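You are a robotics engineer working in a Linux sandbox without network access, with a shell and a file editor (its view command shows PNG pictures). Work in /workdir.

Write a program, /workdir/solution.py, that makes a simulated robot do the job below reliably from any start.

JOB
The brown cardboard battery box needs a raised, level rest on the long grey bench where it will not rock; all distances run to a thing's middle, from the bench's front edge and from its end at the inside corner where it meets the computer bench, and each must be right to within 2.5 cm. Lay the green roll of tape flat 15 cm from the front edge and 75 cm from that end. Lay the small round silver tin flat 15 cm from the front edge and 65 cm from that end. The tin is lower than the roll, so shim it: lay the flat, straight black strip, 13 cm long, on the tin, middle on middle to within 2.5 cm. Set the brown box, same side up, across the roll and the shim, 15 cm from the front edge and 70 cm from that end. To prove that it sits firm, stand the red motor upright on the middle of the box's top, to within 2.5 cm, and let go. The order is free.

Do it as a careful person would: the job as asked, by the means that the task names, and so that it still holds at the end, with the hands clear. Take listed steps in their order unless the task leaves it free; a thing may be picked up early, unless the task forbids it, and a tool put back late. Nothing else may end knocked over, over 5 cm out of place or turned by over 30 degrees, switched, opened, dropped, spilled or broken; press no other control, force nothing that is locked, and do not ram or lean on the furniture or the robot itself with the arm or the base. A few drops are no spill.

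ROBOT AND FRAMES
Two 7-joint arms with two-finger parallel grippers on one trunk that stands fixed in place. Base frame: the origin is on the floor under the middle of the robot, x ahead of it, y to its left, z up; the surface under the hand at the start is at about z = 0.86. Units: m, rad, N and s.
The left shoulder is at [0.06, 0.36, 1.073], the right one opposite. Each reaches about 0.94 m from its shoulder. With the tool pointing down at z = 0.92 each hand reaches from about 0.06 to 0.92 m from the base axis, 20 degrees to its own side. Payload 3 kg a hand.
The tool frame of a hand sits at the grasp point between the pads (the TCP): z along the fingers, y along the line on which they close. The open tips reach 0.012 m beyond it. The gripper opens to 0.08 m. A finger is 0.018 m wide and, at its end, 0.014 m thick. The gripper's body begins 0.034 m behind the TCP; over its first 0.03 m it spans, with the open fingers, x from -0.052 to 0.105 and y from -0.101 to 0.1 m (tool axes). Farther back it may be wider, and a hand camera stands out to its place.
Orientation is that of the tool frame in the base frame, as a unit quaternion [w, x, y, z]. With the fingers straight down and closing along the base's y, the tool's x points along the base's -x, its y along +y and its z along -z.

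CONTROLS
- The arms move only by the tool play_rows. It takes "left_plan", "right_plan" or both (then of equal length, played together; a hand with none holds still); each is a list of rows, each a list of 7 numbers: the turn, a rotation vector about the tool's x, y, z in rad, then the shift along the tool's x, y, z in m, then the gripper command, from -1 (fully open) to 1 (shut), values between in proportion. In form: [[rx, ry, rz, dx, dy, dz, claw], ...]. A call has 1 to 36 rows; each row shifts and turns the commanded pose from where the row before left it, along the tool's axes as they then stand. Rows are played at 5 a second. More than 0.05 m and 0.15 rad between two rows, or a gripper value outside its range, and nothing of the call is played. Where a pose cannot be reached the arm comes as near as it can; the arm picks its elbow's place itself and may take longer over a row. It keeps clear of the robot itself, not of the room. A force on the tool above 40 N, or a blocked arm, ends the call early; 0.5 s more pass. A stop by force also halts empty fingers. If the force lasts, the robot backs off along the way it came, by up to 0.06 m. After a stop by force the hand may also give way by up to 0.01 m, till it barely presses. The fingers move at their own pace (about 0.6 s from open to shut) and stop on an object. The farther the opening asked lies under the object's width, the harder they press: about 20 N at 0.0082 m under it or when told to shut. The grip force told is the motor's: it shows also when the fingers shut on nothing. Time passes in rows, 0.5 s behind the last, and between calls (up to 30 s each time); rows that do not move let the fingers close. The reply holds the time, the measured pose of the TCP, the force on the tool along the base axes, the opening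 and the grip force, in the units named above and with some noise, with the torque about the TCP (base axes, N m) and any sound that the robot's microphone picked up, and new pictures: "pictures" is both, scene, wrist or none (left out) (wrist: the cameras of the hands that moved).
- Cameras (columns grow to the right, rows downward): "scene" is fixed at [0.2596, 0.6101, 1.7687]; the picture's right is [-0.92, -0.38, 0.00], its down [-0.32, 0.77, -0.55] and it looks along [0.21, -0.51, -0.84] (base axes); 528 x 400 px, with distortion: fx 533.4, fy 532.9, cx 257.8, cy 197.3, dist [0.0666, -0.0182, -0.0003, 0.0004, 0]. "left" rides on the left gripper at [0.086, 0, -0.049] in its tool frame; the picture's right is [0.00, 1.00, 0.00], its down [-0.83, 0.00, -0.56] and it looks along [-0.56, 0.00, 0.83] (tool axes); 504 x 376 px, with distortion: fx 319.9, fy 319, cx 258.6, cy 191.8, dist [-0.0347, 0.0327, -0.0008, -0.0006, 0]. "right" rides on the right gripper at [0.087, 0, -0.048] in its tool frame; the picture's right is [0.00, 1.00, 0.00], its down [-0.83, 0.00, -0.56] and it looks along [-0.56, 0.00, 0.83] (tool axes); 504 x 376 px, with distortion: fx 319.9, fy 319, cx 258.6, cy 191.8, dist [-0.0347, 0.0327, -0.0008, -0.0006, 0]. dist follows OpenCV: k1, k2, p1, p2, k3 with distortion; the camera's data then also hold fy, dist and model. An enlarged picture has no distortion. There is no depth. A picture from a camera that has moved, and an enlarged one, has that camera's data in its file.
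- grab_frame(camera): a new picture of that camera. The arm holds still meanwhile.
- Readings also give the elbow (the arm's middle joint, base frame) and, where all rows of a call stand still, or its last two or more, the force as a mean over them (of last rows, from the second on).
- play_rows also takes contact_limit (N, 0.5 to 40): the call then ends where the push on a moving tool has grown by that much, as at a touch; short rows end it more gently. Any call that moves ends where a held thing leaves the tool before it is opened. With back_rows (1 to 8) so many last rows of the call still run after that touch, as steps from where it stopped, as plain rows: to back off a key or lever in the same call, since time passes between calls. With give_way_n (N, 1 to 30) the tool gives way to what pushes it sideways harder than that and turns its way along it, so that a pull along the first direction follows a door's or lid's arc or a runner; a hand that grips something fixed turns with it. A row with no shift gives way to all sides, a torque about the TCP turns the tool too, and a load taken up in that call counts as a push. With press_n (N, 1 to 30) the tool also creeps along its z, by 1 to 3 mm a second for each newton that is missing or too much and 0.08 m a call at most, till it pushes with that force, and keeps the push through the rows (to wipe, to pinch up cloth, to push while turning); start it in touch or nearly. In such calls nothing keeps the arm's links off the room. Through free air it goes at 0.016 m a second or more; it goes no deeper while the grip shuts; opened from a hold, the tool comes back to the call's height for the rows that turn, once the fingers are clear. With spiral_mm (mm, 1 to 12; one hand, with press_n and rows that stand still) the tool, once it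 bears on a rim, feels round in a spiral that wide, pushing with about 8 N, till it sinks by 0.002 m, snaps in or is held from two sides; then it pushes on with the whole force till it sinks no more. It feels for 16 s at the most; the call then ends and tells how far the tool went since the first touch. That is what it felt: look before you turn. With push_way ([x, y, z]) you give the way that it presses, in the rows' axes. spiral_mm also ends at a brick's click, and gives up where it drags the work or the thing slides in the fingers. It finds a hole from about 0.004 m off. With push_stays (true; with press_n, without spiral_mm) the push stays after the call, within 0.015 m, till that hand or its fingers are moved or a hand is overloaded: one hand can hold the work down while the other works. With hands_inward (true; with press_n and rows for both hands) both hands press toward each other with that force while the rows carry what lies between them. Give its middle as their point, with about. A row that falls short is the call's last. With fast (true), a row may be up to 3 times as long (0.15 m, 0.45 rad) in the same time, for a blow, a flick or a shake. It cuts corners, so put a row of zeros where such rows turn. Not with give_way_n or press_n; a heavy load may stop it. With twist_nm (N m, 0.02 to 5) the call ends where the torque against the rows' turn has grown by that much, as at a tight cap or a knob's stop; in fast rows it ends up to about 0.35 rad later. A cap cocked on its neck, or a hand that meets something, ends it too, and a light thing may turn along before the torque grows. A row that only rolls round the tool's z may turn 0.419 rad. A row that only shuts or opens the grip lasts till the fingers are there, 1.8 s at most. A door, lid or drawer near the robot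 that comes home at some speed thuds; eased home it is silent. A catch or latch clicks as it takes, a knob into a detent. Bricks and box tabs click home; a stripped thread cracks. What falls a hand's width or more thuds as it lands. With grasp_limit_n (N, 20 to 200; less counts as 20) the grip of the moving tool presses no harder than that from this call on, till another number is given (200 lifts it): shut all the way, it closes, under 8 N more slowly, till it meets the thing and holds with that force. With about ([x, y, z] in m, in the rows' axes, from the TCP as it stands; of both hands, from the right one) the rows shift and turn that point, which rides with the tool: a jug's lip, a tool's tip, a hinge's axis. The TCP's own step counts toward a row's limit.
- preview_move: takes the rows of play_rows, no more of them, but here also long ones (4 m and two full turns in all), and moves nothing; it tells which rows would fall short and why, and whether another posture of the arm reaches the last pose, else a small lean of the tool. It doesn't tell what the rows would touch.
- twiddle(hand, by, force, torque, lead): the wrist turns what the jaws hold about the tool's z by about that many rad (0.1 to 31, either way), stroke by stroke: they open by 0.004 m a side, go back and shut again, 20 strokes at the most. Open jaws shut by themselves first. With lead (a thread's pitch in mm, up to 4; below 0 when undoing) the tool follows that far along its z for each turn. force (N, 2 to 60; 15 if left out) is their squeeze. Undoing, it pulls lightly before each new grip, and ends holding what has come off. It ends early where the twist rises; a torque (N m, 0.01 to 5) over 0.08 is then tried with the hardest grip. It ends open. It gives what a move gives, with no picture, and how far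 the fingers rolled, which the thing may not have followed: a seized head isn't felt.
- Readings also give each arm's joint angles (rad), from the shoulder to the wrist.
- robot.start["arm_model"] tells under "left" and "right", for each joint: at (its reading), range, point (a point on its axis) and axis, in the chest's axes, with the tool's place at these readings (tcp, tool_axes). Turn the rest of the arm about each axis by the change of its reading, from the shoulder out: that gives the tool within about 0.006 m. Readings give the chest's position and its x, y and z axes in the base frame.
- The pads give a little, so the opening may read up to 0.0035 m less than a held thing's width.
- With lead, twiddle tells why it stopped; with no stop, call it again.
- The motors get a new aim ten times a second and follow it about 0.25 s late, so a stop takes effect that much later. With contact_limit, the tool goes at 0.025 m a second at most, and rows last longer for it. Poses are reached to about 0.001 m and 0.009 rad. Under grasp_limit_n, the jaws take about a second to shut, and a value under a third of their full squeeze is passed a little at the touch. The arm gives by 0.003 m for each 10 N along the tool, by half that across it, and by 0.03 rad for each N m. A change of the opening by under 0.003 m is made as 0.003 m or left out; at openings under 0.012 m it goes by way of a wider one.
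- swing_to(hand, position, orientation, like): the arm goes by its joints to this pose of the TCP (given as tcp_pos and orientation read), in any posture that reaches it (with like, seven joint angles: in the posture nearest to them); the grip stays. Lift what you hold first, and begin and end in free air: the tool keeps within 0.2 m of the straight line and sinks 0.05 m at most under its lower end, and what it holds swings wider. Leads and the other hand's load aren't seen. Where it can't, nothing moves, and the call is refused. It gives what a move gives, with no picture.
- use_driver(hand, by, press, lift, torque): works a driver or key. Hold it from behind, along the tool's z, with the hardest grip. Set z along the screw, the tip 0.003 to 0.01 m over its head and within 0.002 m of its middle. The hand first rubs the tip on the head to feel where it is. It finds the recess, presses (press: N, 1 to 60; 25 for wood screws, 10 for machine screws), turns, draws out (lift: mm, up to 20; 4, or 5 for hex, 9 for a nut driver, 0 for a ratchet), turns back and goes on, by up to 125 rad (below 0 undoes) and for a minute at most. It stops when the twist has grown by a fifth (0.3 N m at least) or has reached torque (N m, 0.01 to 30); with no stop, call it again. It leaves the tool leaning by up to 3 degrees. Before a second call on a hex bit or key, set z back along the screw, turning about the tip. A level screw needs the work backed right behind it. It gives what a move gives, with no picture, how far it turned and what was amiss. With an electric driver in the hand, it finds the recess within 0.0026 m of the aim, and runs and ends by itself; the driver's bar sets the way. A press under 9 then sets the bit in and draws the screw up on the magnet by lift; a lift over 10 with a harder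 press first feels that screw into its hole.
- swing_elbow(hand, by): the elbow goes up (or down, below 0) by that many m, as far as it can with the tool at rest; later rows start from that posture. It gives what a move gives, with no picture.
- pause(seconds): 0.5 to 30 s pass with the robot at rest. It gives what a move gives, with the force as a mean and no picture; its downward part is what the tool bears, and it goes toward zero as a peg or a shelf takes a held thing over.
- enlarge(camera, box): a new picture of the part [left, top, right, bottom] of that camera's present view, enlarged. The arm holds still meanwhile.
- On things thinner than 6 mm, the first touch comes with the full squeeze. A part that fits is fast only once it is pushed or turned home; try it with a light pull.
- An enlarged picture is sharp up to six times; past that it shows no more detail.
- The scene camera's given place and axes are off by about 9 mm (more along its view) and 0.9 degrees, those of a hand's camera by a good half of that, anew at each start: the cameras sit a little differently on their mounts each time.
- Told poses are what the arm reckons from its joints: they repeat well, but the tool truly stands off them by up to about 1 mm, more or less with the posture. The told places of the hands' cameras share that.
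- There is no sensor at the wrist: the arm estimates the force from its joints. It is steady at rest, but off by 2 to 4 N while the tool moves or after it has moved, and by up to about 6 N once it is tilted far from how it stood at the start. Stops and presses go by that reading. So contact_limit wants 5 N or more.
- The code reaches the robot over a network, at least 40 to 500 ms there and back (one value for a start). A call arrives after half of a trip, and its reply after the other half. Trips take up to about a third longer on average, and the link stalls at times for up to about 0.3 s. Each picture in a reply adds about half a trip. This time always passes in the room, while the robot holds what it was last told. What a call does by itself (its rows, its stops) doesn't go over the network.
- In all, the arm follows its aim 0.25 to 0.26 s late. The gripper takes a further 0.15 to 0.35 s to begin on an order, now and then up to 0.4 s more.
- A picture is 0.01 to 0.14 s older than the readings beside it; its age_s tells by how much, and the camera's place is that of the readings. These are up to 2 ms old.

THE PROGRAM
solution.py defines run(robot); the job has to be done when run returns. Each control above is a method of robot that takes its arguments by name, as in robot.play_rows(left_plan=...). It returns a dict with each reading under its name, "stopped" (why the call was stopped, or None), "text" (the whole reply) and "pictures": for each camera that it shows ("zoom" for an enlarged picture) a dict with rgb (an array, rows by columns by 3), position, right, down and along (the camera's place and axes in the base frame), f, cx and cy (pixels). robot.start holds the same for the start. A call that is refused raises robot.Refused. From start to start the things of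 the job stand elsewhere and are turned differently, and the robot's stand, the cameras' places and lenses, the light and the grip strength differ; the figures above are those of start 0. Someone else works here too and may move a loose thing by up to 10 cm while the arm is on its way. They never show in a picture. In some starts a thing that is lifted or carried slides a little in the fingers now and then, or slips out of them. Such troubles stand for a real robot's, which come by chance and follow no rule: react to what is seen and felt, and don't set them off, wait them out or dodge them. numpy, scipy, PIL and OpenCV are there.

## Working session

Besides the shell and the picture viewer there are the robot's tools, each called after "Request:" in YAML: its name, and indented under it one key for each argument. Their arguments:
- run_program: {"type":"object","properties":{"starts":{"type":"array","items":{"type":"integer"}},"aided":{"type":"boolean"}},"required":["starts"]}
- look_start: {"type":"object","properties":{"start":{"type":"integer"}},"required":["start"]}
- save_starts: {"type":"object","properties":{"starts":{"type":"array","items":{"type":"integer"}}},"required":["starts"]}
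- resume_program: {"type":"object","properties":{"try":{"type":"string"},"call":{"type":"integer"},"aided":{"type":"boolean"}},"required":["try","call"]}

Start 0 reads:
time_s: 0.0
left_tcp_pos: [0.5417, 0.2196, 1.2416]
left_orientation: [0.0, 0.001, 1.0, 0.001]
left_force: [0.0, 0.0, 0.0]
left_torque: [0.0, 0.0, 0.0]
left_grip_width: 0.08
left_gripper_force: 0.1
left_joint angles: [0.166, -0.182, 0.106, 1.836, 0.017, 1.489, 0.267]
left_elbow: [0.082, 0.347, 1.3989]
right_tcp_pos: [0.4833, -0.2244, 1.2524]
right_orientation: [0.0, 0.0, 1.0, -0.001]
right_force: [0.0, 0.0, 0.0]
right_torque: [0.0, 0.0, 0.0]
right_grip_width: 0.08
right_gripper_force: 0.1
right_joint angles: [0.12, -0.356, 0.155, 1.976, 0.052, 1.518, 0.264]
right_elbow: [0.0252, -0.3512, 1.3978]
chest position: [0.0001, -0.0001, 1.0731]
chest axes: [[1.0, -0.0004, 0.0], [0.0004, 1.0, 0.0], [0.0, 0.0, 1.0]]
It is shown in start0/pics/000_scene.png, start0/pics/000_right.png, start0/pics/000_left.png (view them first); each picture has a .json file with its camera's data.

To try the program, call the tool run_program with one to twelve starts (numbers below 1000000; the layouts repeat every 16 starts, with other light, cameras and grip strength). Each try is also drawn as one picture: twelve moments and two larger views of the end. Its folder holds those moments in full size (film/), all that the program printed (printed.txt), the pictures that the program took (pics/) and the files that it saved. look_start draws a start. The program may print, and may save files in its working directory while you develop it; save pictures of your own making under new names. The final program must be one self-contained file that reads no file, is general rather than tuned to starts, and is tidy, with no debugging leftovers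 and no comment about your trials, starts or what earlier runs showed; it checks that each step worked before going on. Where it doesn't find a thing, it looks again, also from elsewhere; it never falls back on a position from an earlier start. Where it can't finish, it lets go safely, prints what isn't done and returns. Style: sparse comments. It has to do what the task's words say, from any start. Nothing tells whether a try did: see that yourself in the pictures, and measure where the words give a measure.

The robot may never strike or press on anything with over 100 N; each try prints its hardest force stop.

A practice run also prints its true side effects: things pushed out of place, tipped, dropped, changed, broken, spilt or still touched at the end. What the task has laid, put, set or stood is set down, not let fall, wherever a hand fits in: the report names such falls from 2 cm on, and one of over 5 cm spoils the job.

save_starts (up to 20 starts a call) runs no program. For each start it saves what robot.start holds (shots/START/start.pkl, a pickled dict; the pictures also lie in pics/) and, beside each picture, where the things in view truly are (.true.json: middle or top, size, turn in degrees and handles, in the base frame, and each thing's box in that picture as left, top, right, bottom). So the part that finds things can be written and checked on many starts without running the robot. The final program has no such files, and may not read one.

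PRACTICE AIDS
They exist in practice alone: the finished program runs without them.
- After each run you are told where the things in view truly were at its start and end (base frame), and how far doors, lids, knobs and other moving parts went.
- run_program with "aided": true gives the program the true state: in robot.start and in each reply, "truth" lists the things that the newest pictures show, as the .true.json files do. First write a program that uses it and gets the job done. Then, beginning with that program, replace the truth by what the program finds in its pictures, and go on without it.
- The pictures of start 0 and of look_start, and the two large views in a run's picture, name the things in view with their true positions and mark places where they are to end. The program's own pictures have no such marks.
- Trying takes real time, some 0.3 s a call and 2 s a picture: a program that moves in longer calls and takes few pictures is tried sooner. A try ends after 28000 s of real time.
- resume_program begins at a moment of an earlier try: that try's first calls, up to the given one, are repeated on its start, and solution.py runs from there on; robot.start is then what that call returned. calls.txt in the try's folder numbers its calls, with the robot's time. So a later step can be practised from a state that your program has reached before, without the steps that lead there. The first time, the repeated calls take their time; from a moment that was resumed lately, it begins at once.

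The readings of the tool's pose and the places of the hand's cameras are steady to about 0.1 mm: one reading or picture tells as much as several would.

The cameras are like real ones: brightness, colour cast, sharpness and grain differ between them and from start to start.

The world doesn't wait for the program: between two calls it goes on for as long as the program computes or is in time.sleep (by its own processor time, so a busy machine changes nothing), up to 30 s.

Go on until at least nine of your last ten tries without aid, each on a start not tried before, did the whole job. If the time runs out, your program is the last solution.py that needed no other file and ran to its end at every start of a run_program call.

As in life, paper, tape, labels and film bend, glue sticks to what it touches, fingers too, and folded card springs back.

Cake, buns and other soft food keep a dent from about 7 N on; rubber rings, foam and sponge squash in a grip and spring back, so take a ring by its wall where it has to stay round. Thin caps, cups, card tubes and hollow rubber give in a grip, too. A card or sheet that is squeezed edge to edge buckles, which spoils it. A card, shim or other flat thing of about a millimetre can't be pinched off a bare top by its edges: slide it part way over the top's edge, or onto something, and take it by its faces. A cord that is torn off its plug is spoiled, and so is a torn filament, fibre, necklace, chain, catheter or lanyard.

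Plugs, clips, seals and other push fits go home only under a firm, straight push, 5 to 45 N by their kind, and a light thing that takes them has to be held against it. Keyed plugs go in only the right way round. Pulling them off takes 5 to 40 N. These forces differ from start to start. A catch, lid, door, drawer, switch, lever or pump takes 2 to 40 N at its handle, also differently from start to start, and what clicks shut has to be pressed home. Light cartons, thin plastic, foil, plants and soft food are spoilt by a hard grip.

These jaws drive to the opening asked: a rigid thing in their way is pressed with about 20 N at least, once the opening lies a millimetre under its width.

```bash
cd /workdir; ls -laR . | head -50; cat start0/pics/*.json; nproc; free -g; python3 -c "import cv2, scipy, numpy; print(cv2.__version__, scipy.__version__, numpy.__version__)"; pip list 2>/dev/null
```

```text
.:
total 16
drwxr-xr-x  4 agent agent 4096 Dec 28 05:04 .
drwxr-xr-x 22 root  root  4096 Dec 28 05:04 ..
drwxr-xr-x  2 agent agent 4096 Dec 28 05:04 pics
drwxr-xr-x  3 agent agent 4096 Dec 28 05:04 start0

./pics:
total 8
drwxr-xr-x 2 agent agent 4096 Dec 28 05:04 .
drwxr-xr-x 4 agent agent 4096 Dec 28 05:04 ..

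./start0:
total 12
drwxr-xr-x 3 agent agent 4096 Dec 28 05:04 .
drwxr-xr-x 4 agent agent 4096 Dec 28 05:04 ..
drwxr-xr-x 2 agent agent 4096 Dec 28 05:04 pics

./start0/pics:
total 836
drwxr-xr-x 2 agent agent   4096 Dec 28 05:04 .
drwxr-xr-x 3 agent agent   4096 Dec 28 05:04 ..
-rw-r--r-- 1 agent agent    274 Jan  1  1970 000_left.json
-rw-r--r-- 1 agent agent 270532 Jan  1  1970 000_left.png
-rw-r--r-- 1 agent agent    277 Jan  1  1970 000_right.json
-rw-r--r-- 1 agent agent 233598 Jan  1  1970 000_right.png
-rw-r--r-- 1 agent agent    276 Jan  1  1970 000_scene.json
-rw-r--r-- 1 agent agent 323327 Jan  1  1970 000_scene.png
{"position": [0.4556, 0.2196, 1.292], "right": [0.0018, 1.0, 0.0025], "down": [0.8276, -0.0029, 0.5614], "along": [0.5614, 0.0011, -0.8276], "f": 319.9, "cx": 258.6, "cy": 191.8, "fy": 319.0, "dist": [-0.0347, 0.0327, -0.0008, -0.0006, 0], "model": "radial", "age_s": 0.018}{"position": [0.3969, -0.2242, 1.3006], "right": [0.0005, 1.0, -0.0013], "down": [0.8277, 0.0003, 0.5613], "along": [0.5613, -0.0013, -0.8277], "f": 319.9, "cx": 258.6, "cy": 191.8, "fy": 319.0, "dist": [-0.0347, 0.0327, -0.0008, -0.0006, 0], "model": "radial", "age_s": 0.027}{"position": [0.2596, 0.6101, 1.7687], "right": [-0.9235, -0.3837, 0.0], "down": [-0.3208, 0.772, -0.5487], "along": [0.2105, -0.5067, -0.836], "f": 533.4, "cx": 257.8, "cy": 197.3, "fy": 532.9, "dist": [0.0666, -0.0182, -0.0003, 0.0004, 0], "model": "radial", "age_s": 0.056}2
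               total        used        free      shared  buff/cache   available
Mem:               3           0           3           0           0           3
Swap:              0           0           0
4.12.0 1.16.1 2.3.5
```

View /workdir/start0/pics/000_scene.png

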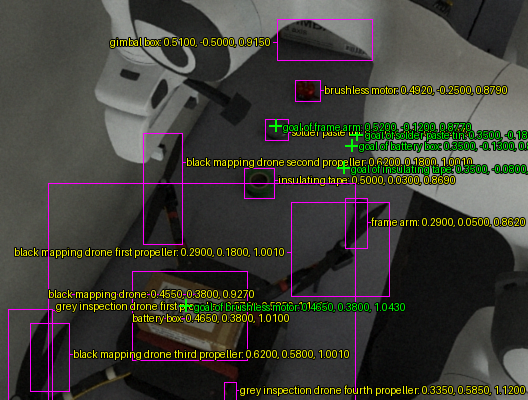

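View /workdir/start0/pics/000_left.png

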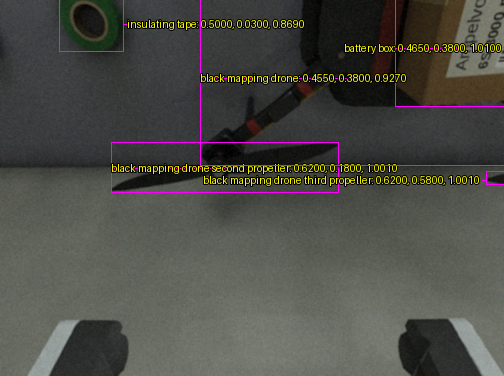

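View /workdir/start0/pics/000_right.png

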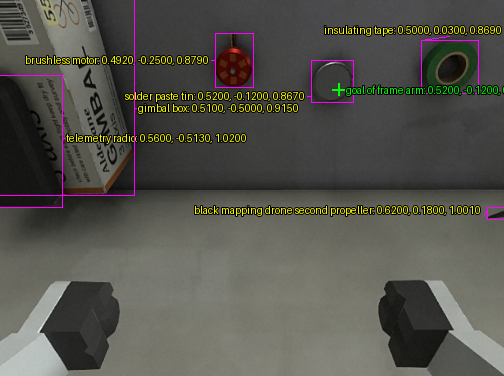

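Request:
save_starts:
  starts: [0,1,2,3,4,5,6,7,8,9,10,11,12,13,14,15]

```text
shots/0: start.pkl, pics/000_scene.true.json, pics/000_right.true.json, pics/000_left.true.json
shots/1: start.pkl, pics/000_scene.true.json, pics/000_right.true.json, pics/000_left.true.json
shots/2: start.pkl, pics/000_scene.true.json, pics/000_right.true.json, pics/000_left.true.json
shots/3: start.pkl, pics/000_scene.true.json, pics/000_right.true.json, pics/000_left.true.json
shots/4: start.pkl, pics/000_scene.true.json, pics/000_right.true.json, pics/000_left.true.json
shots/5: start.pkl, pics/000_scene.true.json, pics/000_right.true.json, pics/000_left.true.json
shots/6: start.pkl, pics/000_scene.true.json, pics/000_right.true.json, pics/000_left.true.json
shots/7: start.pkl, pics/000_scene.true.json, pics/000_right.true.json, pics/000_left.true.json
shots/8: start.pkl, pics/000_scene.true.json, pics/000_right.true.json, pics/000_left.true.json
shots/9: start.pkl, pics/000_scene.true.json, pics/000_right.true.json, pics/000_left.true.json
shots/10: start.pkl, pics/000_scene.true.json, pics/000_right.true.json, pics/000_left.true.json
shots/11: start.pkl, pics/000_scene.true.json, pics/000_right.true.json, pics/000_left.true.json
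shots/12: start.pkl, pics/000_scene.true.json, pics/000_right.true.json, pics/000_left.true.json
shots/13: start.pkl, pics/000_scene.true.json, pics/000_right.true.json, pics/000_left.true.json
shots/14: start.pkl, pics/000_scene.true.json, pics/000_right.true.json, pics/000_left.true.json
shots/15: start.pkl, pics/000_scene.true.json, pics/000_right.true.json, pics/000_left.true.json
```

Request:
look_start:
  start: 1

```text
time_s: 0.0
left_tcp_pos: [0.5614, 0.1887, 1.2144]
left_orientation: [0.0, 0.0, 1.0, 0.0]
left_force: [0.0, 0.0, 0.0]
left_torque: [0.0, 0.0, 0.0]
left_grip_width: 0.08
left_gripper_force: 0.1
left_joint angles: [0.194, -0.103, 0.127, 1.82, 0.014, 1.424, 0.318]
left_elbow: [0.106, 0.34, 1.396]
right_tcp_pos: [0.5232, -0.2211, 1.2919]
right_orientation: [0.0, 0.0, 1.0, 0.0]
right_force: [0.0, 0.0, 0.0]
right_torque: [0.0, 0.0, 0.0]
right_grip_width: 0.08
right_gripper_force: 0.1
right_joint angles: [0.138, -0.209, 0.133, 1.733, 0.028, 1.616, 0.269]
right_elbow: [0.0722, -0.3469, 1.3989]
chest position: [-0.0002, 0.0001, 1.073]
chest axes: [[1.0, -0.0004, 0.0], [0.0004, 1.0, 0.0], [0.0, 0.0, 1.0]]
pictures: runs/002_start1/pics/000_scene.png, runs/002_start1/pics/000_right.png, runs/002_start1/pics/000_left.png
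```

```bash
cd /workdir; ls -R shots/0 runs; for c in scene left right; do echo $c; cat shots/0/pics/000_$c.true.json; echo; done; python3 -c "
import pickle
d=pickle.load(open('shots/0/start.pkl','rb'))
for k,v in d.items():
    if k=='pictures':
        for c,p in v.items():
            print(c,{a:(b if a!='rgb' else b.shape) for a,b in p.items()})
    else: print(k,repr(v))
"
```

```text
runs:
002_start1

runs/002_start1:
pics

runs/002_start1/pics:
000_left.json
000_left.png
000_right.json
000_right.png
000_scene.json
000_scene.png

shots/0:
pics
start.pkl

shots/0/pics:
000_left.json
000_left.png
000_left.true.json
000_right.json
000_right.png
000_right.true.json
000_scene.json
000_scene.png
000_scene.true.json
scene
{"time_s": 0.0, "things": [{"name": "insulating tape", "centre": [0.5, 0.03, 0.869], "size": [0.062, 0.062, 0.019], "yaw": 180.0, "tilt": 0, "foot_top_z": [0.86, 0.879], "box": [244, 168, 274, 198]}, {"name": "solder paste tin", "centre": [0.52, -0.12, 0.867], "size": [0.051, 0.052, 0.014], "yaw": 180.0, "tilt": 0, "foot_top_z": [0.86, 0.874], "box": [265, 119, 288, 140]}, {"name": "frame arm", "centre": [0.29, 0.05, 0.862], "size": [0.13, 0.03, 0.005], "yaw": -90.0, "tilt": 0, "foot_top_z": [0.86, 0.865], "box": [345, 198, 367, 248]}, {"name": "battery box", "centre": [0.465, 0.38, 1.01], "size": [0.15, 0.075, 0.06], "yaw": -176.0, "tilt": 0, "foot_top_z": [0.98, 1.04], "box": [132, 271, 247, 360]}, {"name": "brushless motor", "centre": [0.492, -0.25, 0.879], "size": [0.062, 0.047, 0.039], "yaw": 180.0, "tilt": 0, "foot_top_z": [0.86, 0.899], "box": [295, 80, 320, 101]}, {"name": "black mapping drone second propeller", "centre": [0.62, 0.18, 1.001], "moves": "turns", "axis": [0.0, 0.0, 1.0], "pivot": [0.62, 0.18, 0.973], "now": 0.0, "shut_open": [0.0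, 360.0], "box": [143, 133, 182, 244]}, {"name": "black mapping drone first propeller", "centre": [0.29, 0.18, 1.001], "moves": "turns", "axis": [0.0, 0.0, 1.0], "pivot": [0.29, 0.18, 0.973], "now": -0.0, "shut_open": [0.0, 360.0], "box": [291, 202, 389, 296]}, {"name": "black mapping drone", "centre": [0.455, 0.38, 0.927], "size": [0.381, 0.452, 0.134], "yaw": 180.0, "tilt": 0, "foot_top_z": [0.86, 0.994], "box": [48, 183, 355, 402]}, {"name": "grey inspection drone first propeller", "centre": [0.575, 0.585, 1.12], "moves": "turns", "axis": [0.0, 0.0, 1.0], "pivot": [0.575, 0.585, 1.092], "now": 0.0, "shut_open": [0.0, 360.0], "box": [8, 309, 52, 403]}, {"name": "telemetry radio", "centre": [0.56, -0.513, 1.02], "size": [0.159, 0.105, 0.101], "yaw": 180.0, "tilt": 0, "foot_top_z": [0.97, 1.071]}, {"name": "grey inspection drone fourth propeller", "centre": [0.335, 0.585, 1.12], "moves": "turns", "axis": [0.0, 0.0, 1.0], "pivot": [0.335, 0.585, 1.092], "now": 0.0, "shut_open": [0.0, 360.0], "box": [224, 382, 236, 401]}, {"name": "gimbal box", "centre": [0.51, -0.5, 0.915], "size": [0.25, 0.17, 0.11], "yaw": -178.0, "tilt": 0, "foot_top_z": [0.86, 0.97], "box": [277, 19, 372, 60]}, {"name": "black mapping drone third propeller", "centre": [0.62, 0.58, 1.001], "moves": "turns", "axis": [0.0, 0.0, 1.0], "pivot": [0.62, 0.58, 0.973], "now": 0.0, "shut_open": [0.0, 360.0], "box": [30, 323, 69, 391]}]}
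left
{"time_s": 0.0, "things": [{"name": "insulating tape", "centre": [0.5, 0.03, 0.869], "size": [0.062, 0.062, 0.019], "yaw": 180.0, "tilt": 0, "foot_top_z": [0.86, 0.879], "box": [59, -3, 123, 51]}, {"name": "solder paste tin", "centre": [0.52, -0.12, 0.867], "size": [0.051, 0.052, 0.014], "yaw": 180.0, "tilt": 0, "foot_top_z": [0.86, 0.874]}, {"name": "frame arm", "centre": [0.29, 0.05, 0.862], "size": [0.13, 0.03, 0.005], "yaw": -90.0, "tilt": 0, "foot_top_z": [0.86, 0.865]}, {"name": "battery box", "centre": [0.465, 0.38, 1.01], "size": [0.15, 0.075, 0.06], "yaw": -176.0, "tilt": 0, "foot_top_z": [0.98, 1.04], "box": [395, -4, 521, 106]}, {"name": "brushless motor", "centre": [0.492, -0.25, 0.879], "size": [0.062, 0.047, 0.039], "yaw": 180.0, "tilt": 0, "foot_top_z": [0.86, 0.899]}, {"name": "black mapping drone second propeller", "centre": [0.62, 0.18, 1.001], "moves": "turns", "axis": [0.0, 0.0, 1.0], "pivot": [0.62, 0.18, 0.973], "now": 0.0, "shut_open": [0.0, 360.0], "box": [111, 142, 338, 192]}, {"name": "black mapping drone first propeller", "centre": [0.29, 0.18, 1.001], "moves": "turns", "axis": [0.0, 0.0, 1.0], "pivot": [0.29, 0.18, 0.973], "now": -0.0, "shut_open": [0.0, 360.0]}, {"name": "black mapping drone", "centre": [0.455, 0.38, 0.927], "size": [0.381, 0.452, 0.134], "yaw": 180.0, "tilt": 0, "foot_top_z": [0.86, 0.994], "box": [200, -4, 521, 165]}, {"name": "grey inspection drone first propeller", "centre": [0.575, 0.585, 1.12], "moves": "turns", "axis": [0.0, 0.0, 1.0], "pivot": [0.575, 0.585, 1.092], "now": 0.0, "shut_open": [0.0, 360.0]}, {"name": "telemetry radio", "centre": [0.56, -0.513, 1.02], "size": [0.159, 0.105, 0.101], "yaw": 180.0, "tilt": 0, "foot_top_z": [0.97, 1.071]}, {"name": "grey inspection drone fourth propeller", "centre": [0.335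, 0.585, 1.12], "moves": "turns", "axis": [0.0, 0.0, 1.0], "pivot": [0.335, 0.585, 1.092], "now": 0.0, "shut_open": [0.0, 360.0]}, {"name": "gimbal box", "centre": [0.51, -0.5, 0.915], "size": [0.25, 0.17, 0.11], "yaw": -178.0, "tilt": 0, "foot_top_z": [0.86, 0.97]}, {"name": "black mapping drone third propeller", "centre": [0.62, 0.58, 1.001], "moves": "turns", "axis": [0.0, 0.0, 1.0], "pivot": [0.62, 0.58, 0.973], "now": 0.0, "shut_open": [0.0, 360.0], "box": [486, 171, 519, 184]}]}
right
{"time_s": 0.0, "things": [{"name": "insulating tape", "centre": [0.5, 0.03, 0.869], "size": [0.062, 0.062, 0.019], "yaw": 180.0, "tilt": 0, "foot_top_z": [0.86, 0.879], "box": [421, 40, 478, 93]}, {"name": "solder paste tin", "centre": [0.52, -0.12, 0.867], "size": [0.051, 0.052, 0.014], "yaw": 180.0, "tilt": 0, "foot_top_z": [0.86, 0.874], "box": [311, 60, 353, 102]}, {"name": "frame arm", "centre": [0.29, 0.05, 0.862], "size": [0.13, 0.03, 0.005], "yaw": -90.0, "tilt": 0, "foot_top_z": [0.86, 0.865]}, {"name": "battery box", "centre": [0.465, 0.38, 1.01], "size": [0.15, 0.075, 0.06], "yaw": -176.0, "tilt": 0, "foot_top_z": [0.98, 1.04]}, {"name": "brushless motor", "centre": [0.492, -0.25, 0.879], "size": [0.062, 0.047, 0.039], "yaw": 180.0, "tilt": 0, "foot_top_z": [0.86, 0.899], "box": [215, 33, 253, 87]}, {"name": "black mapping drone second propeller", "centre": [0.62, 0.18, 1.001], "moves": "turns", "axis": [0.0, 0.0, 1.0], "pivot": [0.62, 0.18, 0.973], "now": 0.0, "shut_open": [0.0, 360.0], "box": [487, 207, 519, 219]}, {"name": "black mapping drone first propeller", "centre": [0.29, 0.18, 1.001], "moves": "turns", "axis": [0.0, 0.0, 1.0], "pivot": [0.29, 0.18, 0.973], "now": -0.0, "shut_open": [0.0, 360.0]}, {"name": "black mapping drone", "centre": [0.455, 0.38, 0.927], "size":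 [0.381, 0.452, 0.134], "yaw": 180.0, "tilt": 0, "foot_top_z": [0.86, 0.994]}, {"name": "grey inspection drone first propeller", "centre": [0.575, 0.585, 1.12], "moves": "turns", "axis": [0.0, 0.0, 1.0], "pivot": [0.575, 0.585, 1.092], "now": 0.0, "shut_open": [0.0, 360.0]}, {"name": "telemetry radio", "centre": [0.56, -0.513, 1.02], "size": [0.159, 0.105, 0.101], "yaw": 180.0, "tilt": 0, "foot_top_z": [0.97, 1.071], "box": [-3, 75, 62, 207]}, {"name": "grey inspection drone fourth propeller", "centre": [0.335, 0.585, 1.12], "moves": "turns", "axis": [0.0, 0.0, 1.0], "pivot": [0.335, 0.585, 1.092], "now": 0.0, "shut_open": [0.0, 360.0]}, {"name": "gimbal box", "centre": [0.51, -0.5, 0.915], "size": [0.25, 0.17, 0.11], "yaw": -178.0, "tilt": 0, "foot_top_z": [0.86, 0.97], "box": [-5, -4, 134, 195]}, {"name": "black mapping drone third propeller", "centre": [0.62, 0.58, 1.001], "moves": "turns", "axis": [0.0, 0.0, 1.0], "pivot": [0.62, 0.58, 0.973], "now": 0.0, "shut_open": [0.0, 360.0]}]}
stopped None
text 'time_s: 0.0\nleft_tcp_pos: [0.5417, 0.2196, 1.2416]\nleft_orientation: [0.0, 0.001, 1.0, 0.001]\nleft_force: [0.0, 0.0, 0.0]\nleft_torque: [0.0, 0.0, 0.0]\nleft_grip_width: 0.08\nleft_gripper_force: 0.1\nleft_joint angles: [0.166, -0.182, 0.106, 1.836, 0.017, 1.489, 0.267]\nleft_elbow: [0.082, 0.347, 1.3989]\nright_tcp_pos: [0.4833, -0.2244, 1.2524]\nright_orientation: [0.0, 0.0, 1.0, -0.001]\nright_force: [0.0, 0.0, 0.0]\nright_torque: [0.0, 0.0, 0.0]\nright_grip_width: 0.08\nright_gripper_force: 0.1\nright_joint angles: [0.12, -0.356, 0.155, 1.976, 0.052, 1.518, 0.264]\nright_elbow: [0.0252, -0.3512, 1.3978]\nchest position: [0.0001, -0.0001, 1.0731]\nchest axes: [[1.0, -0.0004, 0.0], [0.0004, 1.0, 0.0], [0.0, 0.0, 1.0]]'
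time_s 0.0
left_tcp_pos [0.5417, 0.2196, 1.2416]
left_orientation [0.0, 0.001, 1.0, 0.001]
left_force [0.0, 0.0, 0.0]
left_torque [0.0, 0.0, 0.0]
left_grip_width 0.08
left_gripper_force 0.1
left_joint angles [0.166, -0.182, 0.106, 1.836, 0.017, 1.489, 0.267]
left_elbow [0.082, 0.347, 1.3989]
right_tcp_pos [0.4833, -0.2244, 1.2524]
right_orientation [0.0, 0.0, 1.0, -0.001]
right_force [0.0, 0.0, 0.0]
right_torque [0.0, 0.0, 0.0]
right_grip_width 0.08
right_gripper_force 0.1
right_joint angles [0.12, -0.356, 0.155, 1.976, 0.052, 1.518, 0.264]
right_elbow [0.0252, -0.3512, 1.3978]
chest position [0.0001, -0.0001, 1.0731]
chest axes [[1.0, -0.0004, 0.0], [0.0004, 1.0, 0.0], [0.0, 0.0, 1.0]]
scene {'position': array([0.2596, 0.6101, 1.7687]), 'right': array([-0.9235, -0.3837,  0.    ]), 'down': array([-0.3208,  0.772 , -0.5487]), 'along': array([ 0.2105, -0.5067, -0.836 ]), 'f': 533.4, 'cx': 257.8, 'cy': 197.3, 'fy': 532.9, 'dist': array([ 0.0666, -0.0182, -0.0003,  0.0004,  0.    ]), 'model': 'radial', 'age_s': 0.056, 'rgb': (400, 528, 3)}
right {'position': array([ 0.3969, -0.2242,  1.3006]), 'right': array([ 5.0e-04,  1.0e+00, -1.3e-03]), 'down': array([8.277e-01, 3.000e-04, 5.613e-01]), 'along': array([ 0.5613, -0.0013, -0.8277]), 'f': 319.9, 'cx': 258.6, 'cy': 191.8, 'fy': 319.0, 'dist': array([-0.0347,  0.0327, -0.0008, -0.0006,  0.    ]), 'model': 'radial', 'age_s': 0.027, 'rgb': (376, 504, 3)}
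left {'position': array([0.4556, 0.2196, 1.292 ]), 'right': array([0.0018, 1.    , 0.0025]), 'down': array([ 0.8276, -0.0029,  0.5614]), 'along': array([ 0.5614,  0.0011, -0.8276]), 'f': 319.9, 'cx': 258.6, 'cy': 191.8, 'fy': 319.0, 'dist': array([-0.0347,  0.0327, -0.0008, -0.0006,  0.    ]), 'model': 'radial', 'age_s': 0.018, 'rgb': (376, 504, 3)}
arm_model {'left': {'at': [0.16546, -0.18239, 0.10629, 1.83539, 0.0178, 1.48842, 0.26686], 'range': [[-2.86234, 2.86234], [-1.72788, 1.72788], [-2.86234, 2.86234], [0.10472, 3.03687], [-2.86234, 2.86234], [-0.57596, 3.12414], [-3.64774, 2.07694]], 'point': [[0.06, 0.36, 0.0], [0.06, 0.36, 0.0], [0.0035, 0.3694, 0.3108], [0.0816, 0.3475, 0.3256], [0.4568, 0.2427, 0.3759], [0.4568, 0.2427, 0.3759], [0.5416, 0.2195, 0.2688]], 'axis': [[0.0, 0.0, -1.0], [0.1647, 0.9863, 0.0], [0.1788, -0.0299, -0.9834], [0.2667, 0.9636, 0.0192], [-0.9609, 0.2642, 0.0831], [0.2653, 0.9642, 0.0015], [0.0005, -0.0016, 1.0]], 'slides': [False, False, False, False, False, False, False], 'tcp': [0.5415, 0.2197, 0.1688], 'tool_axes': [[-1.0, 0.0016, 0.0005], [0.0016, 1.0, 0.0016], [-0.0005, 0.0016, -1.0]]}, 'right': {'at': [0.11973, -0.35535, 0.15499, 1.97554, 0.05201, 1.51896, 0.26285], 'range': [[-2.86234, 2.86234], [-1.72788, 1.72788], [-2.86234, 2.86234], [0.10472, 3.03687], [-2.86234, 2.86234], [-0.57596, 3.12414], [-3.64774, 2.07694]], 'point': [[0.06, -0.36, 0.0], [0.06, -0.36, 0.0], [-0.0492, -0.3731, 0.2962], [0.0252, -0.3514, 0.3246], [0.3986, -0.2465, 0.3865], [0.3986, -0.2465, 0.3865], [0.4835, -0.2239, 0.2794]], 'axis': [[0.0, 0.0, 1.0], [-0.1194, 0.9928, 0.0], [-0.3455, -0.0416, 0.9375], [-0.2616, 0.9637, -0.0537], [0.9644, 0.2589, -0.0531], [-0.2593, 0.9658, -0.0017], [-0.0008, -0.002, -1.0]], 'slides': [False, False, False, False, False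, False, False], 'tcp': [0.4834, -0.2241, 0.1794], 'tool_axes': [[-1.0, 0.0004, 0.0008], [0.0004, 1.0, -0.002], [-0.0008, -0.002, -1.0]]}}
```

View /workdir/runs/002_start1/pics/000_scene.png

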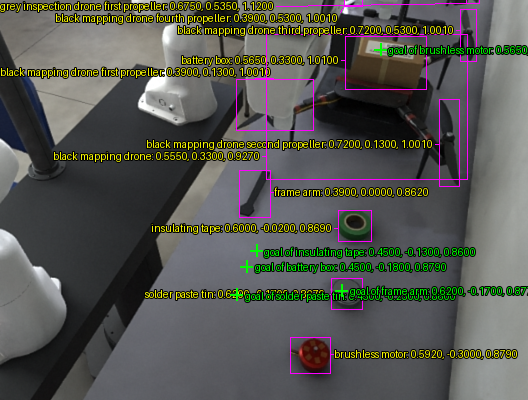

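```bash
cd /workdir; cat > ov.py <<'E'
import pickle, json, numpy as np, cv2, sys
for s in range(16):
    d=pickle.load(open(f'shots/{s}/start.pkl','rb'))
    th={}
    for c in ['scene','left','right']:
        for t in json.load(open(f'shots/{s}/pics/000_{c}.true.json'))['things']: th[t['name']]=t
    p=d['pictures']['scene']
    print(s,'cam',p['position'],p['along'],p['f'],p['rgb'].shape,'L',d['left_tcp_pos'],'R',d['right_tcp_pos'], d['pictures']['left']['f'], d['pictures']['right']['f'])
    for n,t in th.items():
        if 'propeller' in n: continue
        print('    ',n,t['centre'],t.get('size'),t.get('yaw'),t.get('tilt'),t.get('foot_top_z'))
for c in ['scene','left','right']:
    ims=[]
    for s in range(16):
        d=pickle.load(open(f'shots/{s}/start.pkl','rb'))
        im=cv2.resize(d['pictures'][c]['rgb'],(504,376))[:,:,::-1].copy()
        cv2.putText(im,str(s),(5,25),0,0.9,(0,255,255),2)
        ims.append(im)
    cv2.imwrite(f'ov_{c}.png',np.vstack([np.hstack(ims[i*4:i*4+4]) for i in range(4)]))
E
python3 ov.py
```

```text
0 cam [0.2596 0.6101 1.7687] [ 0.2105 -0.5067 -0.836 ] 533.4 (400, 528, 3) L [0.5417, 0.2196, 1.2416] R [0.4833, -0.2244, 1.2524] 319.9 319.9
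     insulating tape [0.5, 0.03, 0.869] [0.062, 0.062, 0.019] 180.0 0 [0.86, 0.879]
     solder paste tin [0.52, -0.12, 0.867] [0.051, 0.052, 0.014] 180.0 0 [0.86, 0.874]
     frame arm [0.29, 0.05, 0.862] [0.13, 0.03, 0.005] -90.0 0 [0.86, 0.865]
     battery box [0.465, 0.38, 1.01] [0.15, 0.075, 0.06] -176.0 0 [0.98, 1.04]
     brushless motor [0.492, -0.25, 0.879] [0.062, 0.047, 0.039] 180.0 0 [0.86, 0.899]
     black mapping drone [0.455, 0.38, 0.927] [0.381, 0.452, 0.134] 180.0 0 [0.86, 0.994]
     telemetry radio [0.56, -0.513, 1.02] [0.159, 0.105, 0.101] 180.0 0 [0.97, 1.071]
     gimbal box [0.51, -0.5, 0.915] [0.25, 0.17, 0.11] -178.0 0 [0.86, 0.97]
1 cam [ 0.6332 -0.6314  1.6016] [-0.2259  0.6322 -0.7411] 483.7 (400, 528, 3) L [0.5614, 0.1887, 1.2144] R [0.5232, -0.2211, 1.2919] 319.9 319.9
     insulating tape [0.6, -0.02, 0.869] [0.062, 0.062, 0.019] 180.0 0 [0.86, 0.879]
     solder paste tin [0.62, -0.17, 0.867] [0.051, 0.052, 0.014] 180.0 0 [0.86, 0.874]
     frame arm [0.39, 0.0, 0.862] [0.13, 0.03, 0.005] -90.0 0 [0.86, 0.865]
     battery box [0.565, 0.33, 1.01] [0.15, 0.075, 0.06] -176.0 0 [0.98, 1.04]
     brushless motor [0.592, -0.3, 0.879] [0.062, 0.047, 0.039] 180.0 0 [0.86, 0.899]
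     black mapping drone [0.555, 0.33, 0.927] [0.381, 0.452, 0.134] 180.0 0 [0.86, 0.994]
2 cam [0.3374 0.7441 1.6173] [ 0.0914 -0.7238 -0.6839] 533.4 (400, 528, 3) L [0.6127, 0.273, 1.274] R [0.48, -0.1844, 1.26] 319.9 319.9
     insulating tape [0.5, 0.03, 0.869] [0.062, 0.062, 0.019] 180.0 0 [0.86, 0.879]
     solder paste tin [0.52, -0.12, 0.867] [0.051, 0.052, 0.014] 180.0 0 [0.86, 0.874]
     frame arm [0.29, 0.05, 0.862] [0.13, 0.03, 0.005] -90.0 0 [0.86, 0.865]
     battery box [0.465, 0.38, 1.01] [0.15, 0.075, 0.06] -176.0 0 [0.98, 1.04]
     brushless motor [0.492, -0.25, 0.879] [0.062, 0.047, 0.039] 180.0 0 [0.86, 0.899]
     black mapping drone [0.455, 0.38, 0.927] [0.381, 0.452, 0.134] 180.0 0 [0.86, 0.994]
     telemetry radio [0.56, -0.513, 1.02] [0.159, 0.105, 0.101] 180.0 0 [0.97, 1.071]
3 cam [0.3893 0.7279 1.6556] [-0.0179 -0.6829 -0.7303] 512.1 (400, 528, 3) L [0.4456, 0.192, 1.2901] R [0.5068, -0.2069, 1.2314] 319.9 319.9
     insulating tape [0.55, 0.03, 0.869] [0.062, 0.062, 0.019] 180.0 0 [0.86, 0.879]
     solder paste tin [0.57, -0.12, 0.867] [0.051, 0.052, 0.014] 180.0 0 [0.86, 0.874]
     frame arm [0.34, 0.05, 0.862] [0.13, 0.03, 0.005] -90.0 0 [0.86, 0.865]
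     battery box [0.515, 0.38, 1.01] [0.15, 0.075, 0.06] -176.0 0 [0.98, 1.04]
     brushless motor [0.542, -0.25, 0.879] [0.062, 0.047, 0.039] 180.0 0 [0.86, 0.899]
     telemetry radio [0.61, -0.513, 1.02] [0.159, 0.105, 0.101] 180.0 0 [0.97, 1.071]
     black mapping drone [0.505, 0.38, 0.927] [0.381, 0.452, 0.134] 180.0 0 [0.86, 0.994]
     gimbal box [0.56, -0.5, 0.915] [0.25, 0.17, 0.11] -178.0 0 [0.86, 0.97]
4 cam [ 0.2079 -0.8454  1.8167] [ 0.1427  0.759  -0.6353] 533.4 (400, 528, 3) L [0.5098, 0.2921, 1.295] R [0.4962, -0.1433, 1.291] 319.9 319.9
     insulating tape [0.5, 0.08, 0.869] [0.062, 0.062, 0.019] 180.0 0 [0.86, 0.879]
     solder paste tin [0.52, -0.07, 0.867] [0.051, 0.052, 0.014] 180.0 0 [0.86, 0.874]
     frame arm [0.29, 0.1, 0.862] [0.13, 0.03, 0.005] -90.0 0 [0.86, 0.865]
     battery box [0.465, 0.43, 1.01] [0.15, 0.075, 0.06] -176.0 0 [0.98, 1.04]
     brushless motor [0.492, -0.2, 0.879] [0.062, 0.047, 0.039] 180.0 0 [0.86, 0.899]
     black mapping drone [0.455, 0.43, 0.927] [0.381, 0.452, 0.134] 180.0 0 [0.86, 0.994]
     telemetry radio [0.56, -0.463, 1.02] [0.159, 0.105, 0.101] 180.0 0 [0.97, 1.071]
5 cam [0.6747 0.6565 1.5436] [-0.3097 -0.6911 -0.6531] 520.4 (400, 528, 3) L [0.5437, 0.1084, 1.1914] R [0.5415, -0.4058, 1.2212] 319.9 319.9
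     insulating tape [0.6, -0.07, 0.869] [0.062, 0.062, 0.019] -180.0 0 [0.86, 0.879]
     solder paste tin [0.62, -0.22, 0.867] [0.051, 0.052, 0.014] -180.0 0 [0.86, 0.874]
     frame arm [0.39, -0.05, 0.862] [0.13, 0.03, 0.005] -90.0 0 [0.86, 0.865]
     battery box [0.565, 0.28, 1.01] [0.15, 0.075, 0.06] -176.0 0 [0.98, 1.04]
     brushless motor [0.592, -0.35, 0.879] [0.062, 0.047, 0.039] -180.0 0 [0.86, 0.899]
     black mapping drone [0.555, 0.28, 0.927] [0.381, 0.452, 0.134] -180.0 0 [0.86, 0.994]
     telemetry radio [0.66, -0.612, 1.02] [0.159, 0.105, 0.101] -180.0 0 [0.97, 1.071]
     gimbal box [0.61, -0.6, 0.915] [0.25, 0.17, 0.11] -178.0 0 [0.86, 0.97]
6 cam [0.2669 0.6957 1.6754] [ 0.0766 -0.664  -0.7438] 533.4 (400, 528, 3) L [0.4756, 0.2687, 1.2608] R [0.5939, -0.183, 1.2148] 319.9 319.9
     insulating tape [0.5, 0.03, 0.869] [0.062, 0.062, 0.019] 180.0 0 [0.86, 0.879]
     solder paste tin [0.52, -0.12, 0.867] [0.051, 0.052, 0.014] 180.0 0 [0.86, 0.874]
     frame arm [0.29, 0.05, 0.862] [0.13, 0.03, 0.005] -90.0 0 [0.86, 0.865]
     battery box [0.465, 0.38, 1.01] [0.15, 0.075, 0.06] -176.0 0 [0.98, 1.04]
     brushless motor [0.492, -0.25, 0.879] [0.062, 0.047, 0.039] 180.0 0 [0.86, 0.899]
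     black mapping drone [0.455, 0.38, 0.927] [0.381, 0.452, 0.134] 180.0 0 [0.86, 0.994]
     telemetry radio [0.56, -0.513, 1.02] [0.159, 0.105, 0.101] 180.0 0 [0.97, 1.071]
     gimbal box [0.51, -0.5, 0.915] [0.25, 0.17, 0.11] -178.0 0 [0.86, 0.97]
7 cam [0.4151 0.8632 1.9028] [-0.0594 -0.6863 -0.7249] 533.4 (400, 528, 3) L [0.6094, 0.1205, 1.2595] R [0.4473, -0.3148, 1.2695] 319.9 319.9
     insulating tape [0.5, -0.07, 0.869] [0.062, 0.062, 0.019] -180.0 0 [0.86, 0.879]
     solder paste tin [0.52, -0.22, 0.867] [0.051, 0.052, 0.014] -180.0 0 [0.86, 0.874]
     frame arm [0.29, -0.05, 0.862] [0.13, 0.03, 0.005] -90.0 0 [0.86, 0.865]
     battery box [0.465, 0.28, 1.01] [0.15, 0.075, 0.06] -176.0 0 [0.98, 1.04]
     brushless motor [0.492, -0.35, 0.879] [0.062, 0.047, 0.039] -180.0 0 [0.86, 0.899]
     black mapping drone [0.455, 0.28, 0.927] [0.381, 0.452, 0.134] -180.0 0 [0.86, 0.994]
     telemetry radio [0.56, -0.612, 1.02] [0.159, 0.105, 0.101] -180.0 0 [0.97, 1.071]
8 cam [0.3107 1.0064 1.9546] [ 0.0645 -0.6952 -0.7159] 533.4 (400, 528, 3) L [0.5649, 0.2453, 1.2426] R [0.6302, -0.266, 1.271] 319.9 319.9
     insulating tape [0.5, 0.03, 0.869] [0.062, 0.062, 0.019] 180.0 0 [0.86, 0.879]
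     solder paste tin [0.52, -0.12, 0.867] [0.051, 0.052, 0.014] 180.0 0 [0.86, 0.874]
     frame arm [0.29, 0.05, 0.862] [0.13, 0.03, 0.005] -90.0 0 [0.86, 0.865]
     battery box [0.465, 0.38, 1.01] [0.15, 0.075, 0.06] -176.0 0 [0.98, 1.04]
     brushless motor [0.492, -0.25, 0.879] [0.062, 0.047, 0.039] 180.0 0 [0.86, 0.899]
     black mapping drone [0.455, 0.38, 0.927] [0.381, 0.452, 0.134] 180.0 0 [0.86, 0.994]
     telemetry radio [0.56, -0.513, 1.02] [0.159, 0.105, 0.101] 180.0 0 [0.97, 1.071]
     gimbal box [0.51, -0.5, 0.915] [0.25, 0.17, 0.11] -178.0 0 [0.86, 0.97]
9 cam [-0.1025  0.9734  1.8634] [ 0.448  -0.6272 -0.6371] 533.4 (400, 528, 3) L [0.4587, 0.2376, 1.2454] R [0.5367, -0.1923, 1.1995] 319.9 319.9
     insulating tape [0.5, 0.08, 0.869] [0.062, 0.062, 0.019] 180.0 0 [0.86, 0.879]
     solder paste tin [0.52, -0.07, 0.867] [0.051, 0.052, 0.014] 180.0 0 [0.86, 0.874]
     frame arm [0.29, 0.1, 0.862] [0.13, 0.03, 0.005] -90.0 0 [0.86, 0.865]
     battery box [0.465, 0.43, 1.01] [0.15, 0.075, 0.06] -176.0 0 [0.98, 1.04]
     brushless motor [0.492, -0.2, 0.879] [0.062, 0.047, 0.039] 180.0 0 [0.86, 0.899]
     telemetry radio [0.56, -0.463, 1.02] [0.159, 0.105, 0.101] 180.0 0 [0.97, 1.071]
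     black mapping drone [0.455, 0.43, 0.927] [0.381, 0.452, 0.134] 180.0 0 [0.86, 0.994]
     gimbal box [0.51, -0.45, 0.915] [0.25, 0.17, 0.11] -178.0 0 [0.86, 0.97]
10 cam [ 0.6604 -0.9429  1.7757] [-0.205   0.7669 -0.6082] 511.0 (400, 528, 3) L [0.4728, 0.1108, 1.2625] R [0.5074, -0.2831, 1.2582] 319.9 319.9
     insulating tape [0.6, -0.02, 0.869] [0.062, 0.062, 0.019] -180.0 0 [0.86, 0.879]
     solder paste tin [0.62, -0.17, 0.867] [0.051, 0.052, 0.014] -180.0 0 [0.86, 0.874]
     frame arm [0.39, 0.0, 0.862] [0.13, 0.03, 0.005] -90.0 0 [0.86, 0.865]
     battery box [0.565, 0.33, 1.01] [0.15, 0.075, 0.06] -176.0 0 [0.98, 1.04]
     brushless motor [0.592, -0.3, 0.879] [0.062, 0.047, 0.039] -180.0 0 [0.86, 0.899]
     black mapping drone [0.555, 0.33, 0.927] [0.381, 0.452, 0.134] -180.0 0 [0.86, 0.994]
     telemetry radio [0.66, -0.562, 1.02] [0.159, 0.105, 0.101] -180.0 0 [0.97, 1.071]
     gimbal box [0.61, -0.55, 0.915] [0.25, 0.17, 0.11] -178.0 0 [0.86, 0.97]
11 cam [0.1787 0.7351 1.5565] [ 0.2692 -0.7866 -0.5557] 521.6 (400, 528, 3) L [0.5172, 0.1916, 1.2538] R [0.5098, -0.2794, 1.2191] 319.9 319.9
     insulating tape [0.55, -0.02, 0.869] [0.062, 0.062, 0.019] -180.0 0 [0.86, 0.879]
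     solder paste tin [0.57, -0.17, 0.867] [0.051, 0.052, 0.014] -180.0 0 [0.86, 0.874]
     frame arm [0.34, 0.0, 0.862] [0.13, 0.03, 0.005] -90.0 0 [0.86, 0.865]
     battery box [0.515, 0.33, 1.01] [0.15, 0.075, 0.06] -176.0 0 [0.98, 1.04]
     brushless motor [0.542, -0.3, 0.879] [0.062, 0.047, 0.039] -180.0 0 [0.86, 0.899]
     black mapping drone [0.505, 0.33, 0.927] [0.381, 0.452, 0.134] -180.0 0 [0.86, 0.994]
     telemetry radio [0.61, -0.562, 1.02] [0.159, 0.105, 0.101] -180.0 0 [0.97, 1.071]
     gimbal box [0.56, -0.55, 0.915] [0.25, 0.17, 0.11] -178.0 0 [0.86, 0.97]
     speed controller [0.34, -0.49, 0.865] [0.084, 0.026, 0.011] -150.0 0 [0.86, 0.871]
12 cam [ 0.7185 -0.4617  1.7503] [-0.1964  0.5538 -0.8092] 335.8 (400, 528, 3) L [0.4937, 0.1986, 1.2366] R [0.4829, -0.2178, 1.2766] 319.9 319.9
     insulating tape [0.65, -0.02, 0.869] [0.062, 0.062, 0.019] 180.0 0 [0.86, 0.879]Traceback (most recent call last):
  File "/workdir/ov.py", line 11, in <module>
    print('    ',n,t['centre'],t.get('size'),t.get('yaw'),t.get('tilt'),t.get('foot_top_z'))
                   ~^^^^^^^^^^
KeyError: 'centre'
```

View /workdir/ov_scene.png

```text
The path /workdir/ov_scene.png does not exist. Please provide a valid path.
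```

```bash
cd /workdir; sed -i "s/t\['centre'\],/t.get('centre',t),/; s/for s in range(16):\n    d=pickle/XX/" ov.py; python3 ov.py | sed -n '/^12 cam/,$p'
```

```text
12 cam [ 0.7185 -0.4617  1.7503] [-0.1964  0.5538 -0.8092] 335.8 (400, 528, 3) L [0.4937, 0.1986, 1.2366] R [0.4829, -0.2178, 1.2766] 319.9 319.9
     insulating tape [0.65, -0.02, 0.869] [0.062, 0.062, 0.019] 180.0 0 [0.86, 0.879]
     drone bench {'name': 'drone bench', 'top': [0.59, 0.6, 0.86], 'size': [0.46, 2.9], 'yaw': 180.0} [0.46, 2.9] 180.0 None None
     solder paste tin [0.67, -0.17, 0.867] [0.051, 0.052, 0.014] 180.0 0 [0.86, 0.874]
     frame arm [0.44, 0.0, 0.862] [0.13, 0.03, 0.005] -90.0 0 [0.86, 0.865]
     battery box [0.615, 0.33, 1.01] [0.15, 0.075, 0.06] -176.0 0 [0.98, 1.04]
     brushless motor [0.642, -0.3, 0.879] [0.062, 0.047, 0.039] 180.0 0 [0.86, 0.899]
     black mapping drone [0.605, 0.33, 0.927] [0.381, 0.452, 0.134] 180.0 0 [0.86, 0.994]
13 cam [-0.049   0.7342  1.579 ] [ 0.6317 -0.5481 -0.5483] 533.4 (400, 528, 3) L [0.5249, 0.3407, 1.2836] R [0.6294, -0.254, 1.2766] 319.9 319.9
     insulating tape [0.6, 0.08, 0.869] [0.062, 0.062, 0.019] 180.0 0 [0.86, 0.879]
     drone bench {'name': 'drone bench', 'top': [0.54, 0.7, 0.86], 'size': [0.46, 2.9], 'yaw': 180.0} [0.46, 2.9] 180.0 None None
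     solder paste tin [0.62, -0.07, 0.867] [0.051, 0.052, 0.014] 180.0 0 [0.86, 0.874]
     frame arm [0.39, 0.1, 0.862] [0.13, 0.03, 0.005] -90.0 0 [0.86, 0.865]
     battery box [0.565, 0.43, 1.01] [0.15, 0.075, 0.06] -176.0 0 [0.98, 1.04]
     brushless motor [0.592, -0.2, 0.879] [0.062, 0.047, 0.039] 180.0 0 [0.86, 0.899]
     telemetry radio [0.66, -0.463, 1.02] [0.159, 0.105, 0.101] 180.0 0 [0.97, 1.071]
     black mapping drone [0.555, 0.43, 0.927] [0.381, 0.452, 0.134] 180.0 0 [0.86, 0.994]
     gimbal box [0.61, -0.45, 0.915] [0.25, 0.17, 0.11] -178.0 0 [0.86, 0.97]
14 cam [ 0.1473 -0.5296  1.6352] [ 0.4095  0.6416 -0.6486] 505.5 (400, 528, 3) L [0.5854, 0.2339, 1.2607] R [0.4939, -0.2393, 1.2683] 319.9 319.9
     insulating tape [0.65, 0.03, 0.869] [0.062, 0.062, 0.019] 180.0 0 [0.86, 0.879]
     solder paste tin [0.67, -0.12, 0.867] [0.051, 0.052, 0.014] 180.0 0 [0.86, 0.874]
     frame arm [0.44, 0.05, 0.862] [0.13, 0.03, 0.005] -90.0 0 [0.86, 0.865]
     battery box [0.615, 0.38, 1.01] [0.15, 0.075, 0.06] -176.0 0 [0.98, 1.04]
     brushless motor [0.642, -0.25, 0.879] [0.062, 0.047, 0.039] 180.0 0 [0.86, 0.899]
     black mapping drone [0.605, 0.38, 0.927] [0.381, 0.452, 0.134] 180.0 0 [0.86, 0.994]
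     telemetry radio [0.71, -0.513, 1.02] [0.159, 0.105, 0.101] 180.0 0 [0.97, 1.071]
15 cam [ 0.6562 -0.5143  1.7135] [-0.2614  0.5762 -0.7744] 340.2 (400, 528, 3) L [0.5299, 0.1342, 1.2732] R [0.4562, -0.2727, 1.232] 319.9 319.9
     insulating tape [0.6, -0.02, 0.869] [0.062, 0.062, 0.019] 180.0 0 [0.86, 0.879]
     solder paste tin [0.62, -0.17, 0.867] [0.051, 0.052, 0.014] 180.0 0 [0.86, 0.874]
     frame arm [0.39, 0.0, 0.862] [0.13, 0.03, 0.005] -90.0 0 [0.86, 0.865]
     battery box [0.565, 0.33, 1.01] [0.15, 0.075, 0.06] -176.0 0 [0.98, 1.04]
     brushless motor [0.592, -0.3, 0.879] [0.062, 0.047, 0.039] 180.0 0 [0.86, 0.899]
     black mapping drone [0.555, 0.33, 0.927] [0.381, 0.452, 0.134] 180.0 0 [0.86, 0.994]
     telemetry radio [0.66, -0.563, 1.02] [0.159, 0.105, 0.101] 180.0 0 [0.97, 1.071]
     speed controller [0.39, -0.49, 0.865] [0.084, 0.026, 0.011] -150.0 0 [0.86, 0.871]
     gimbal box [0.61, -0.55, 0.915] [0.25, 0.17, 0.11] -178.0 0 [0.86, 0.97]
```

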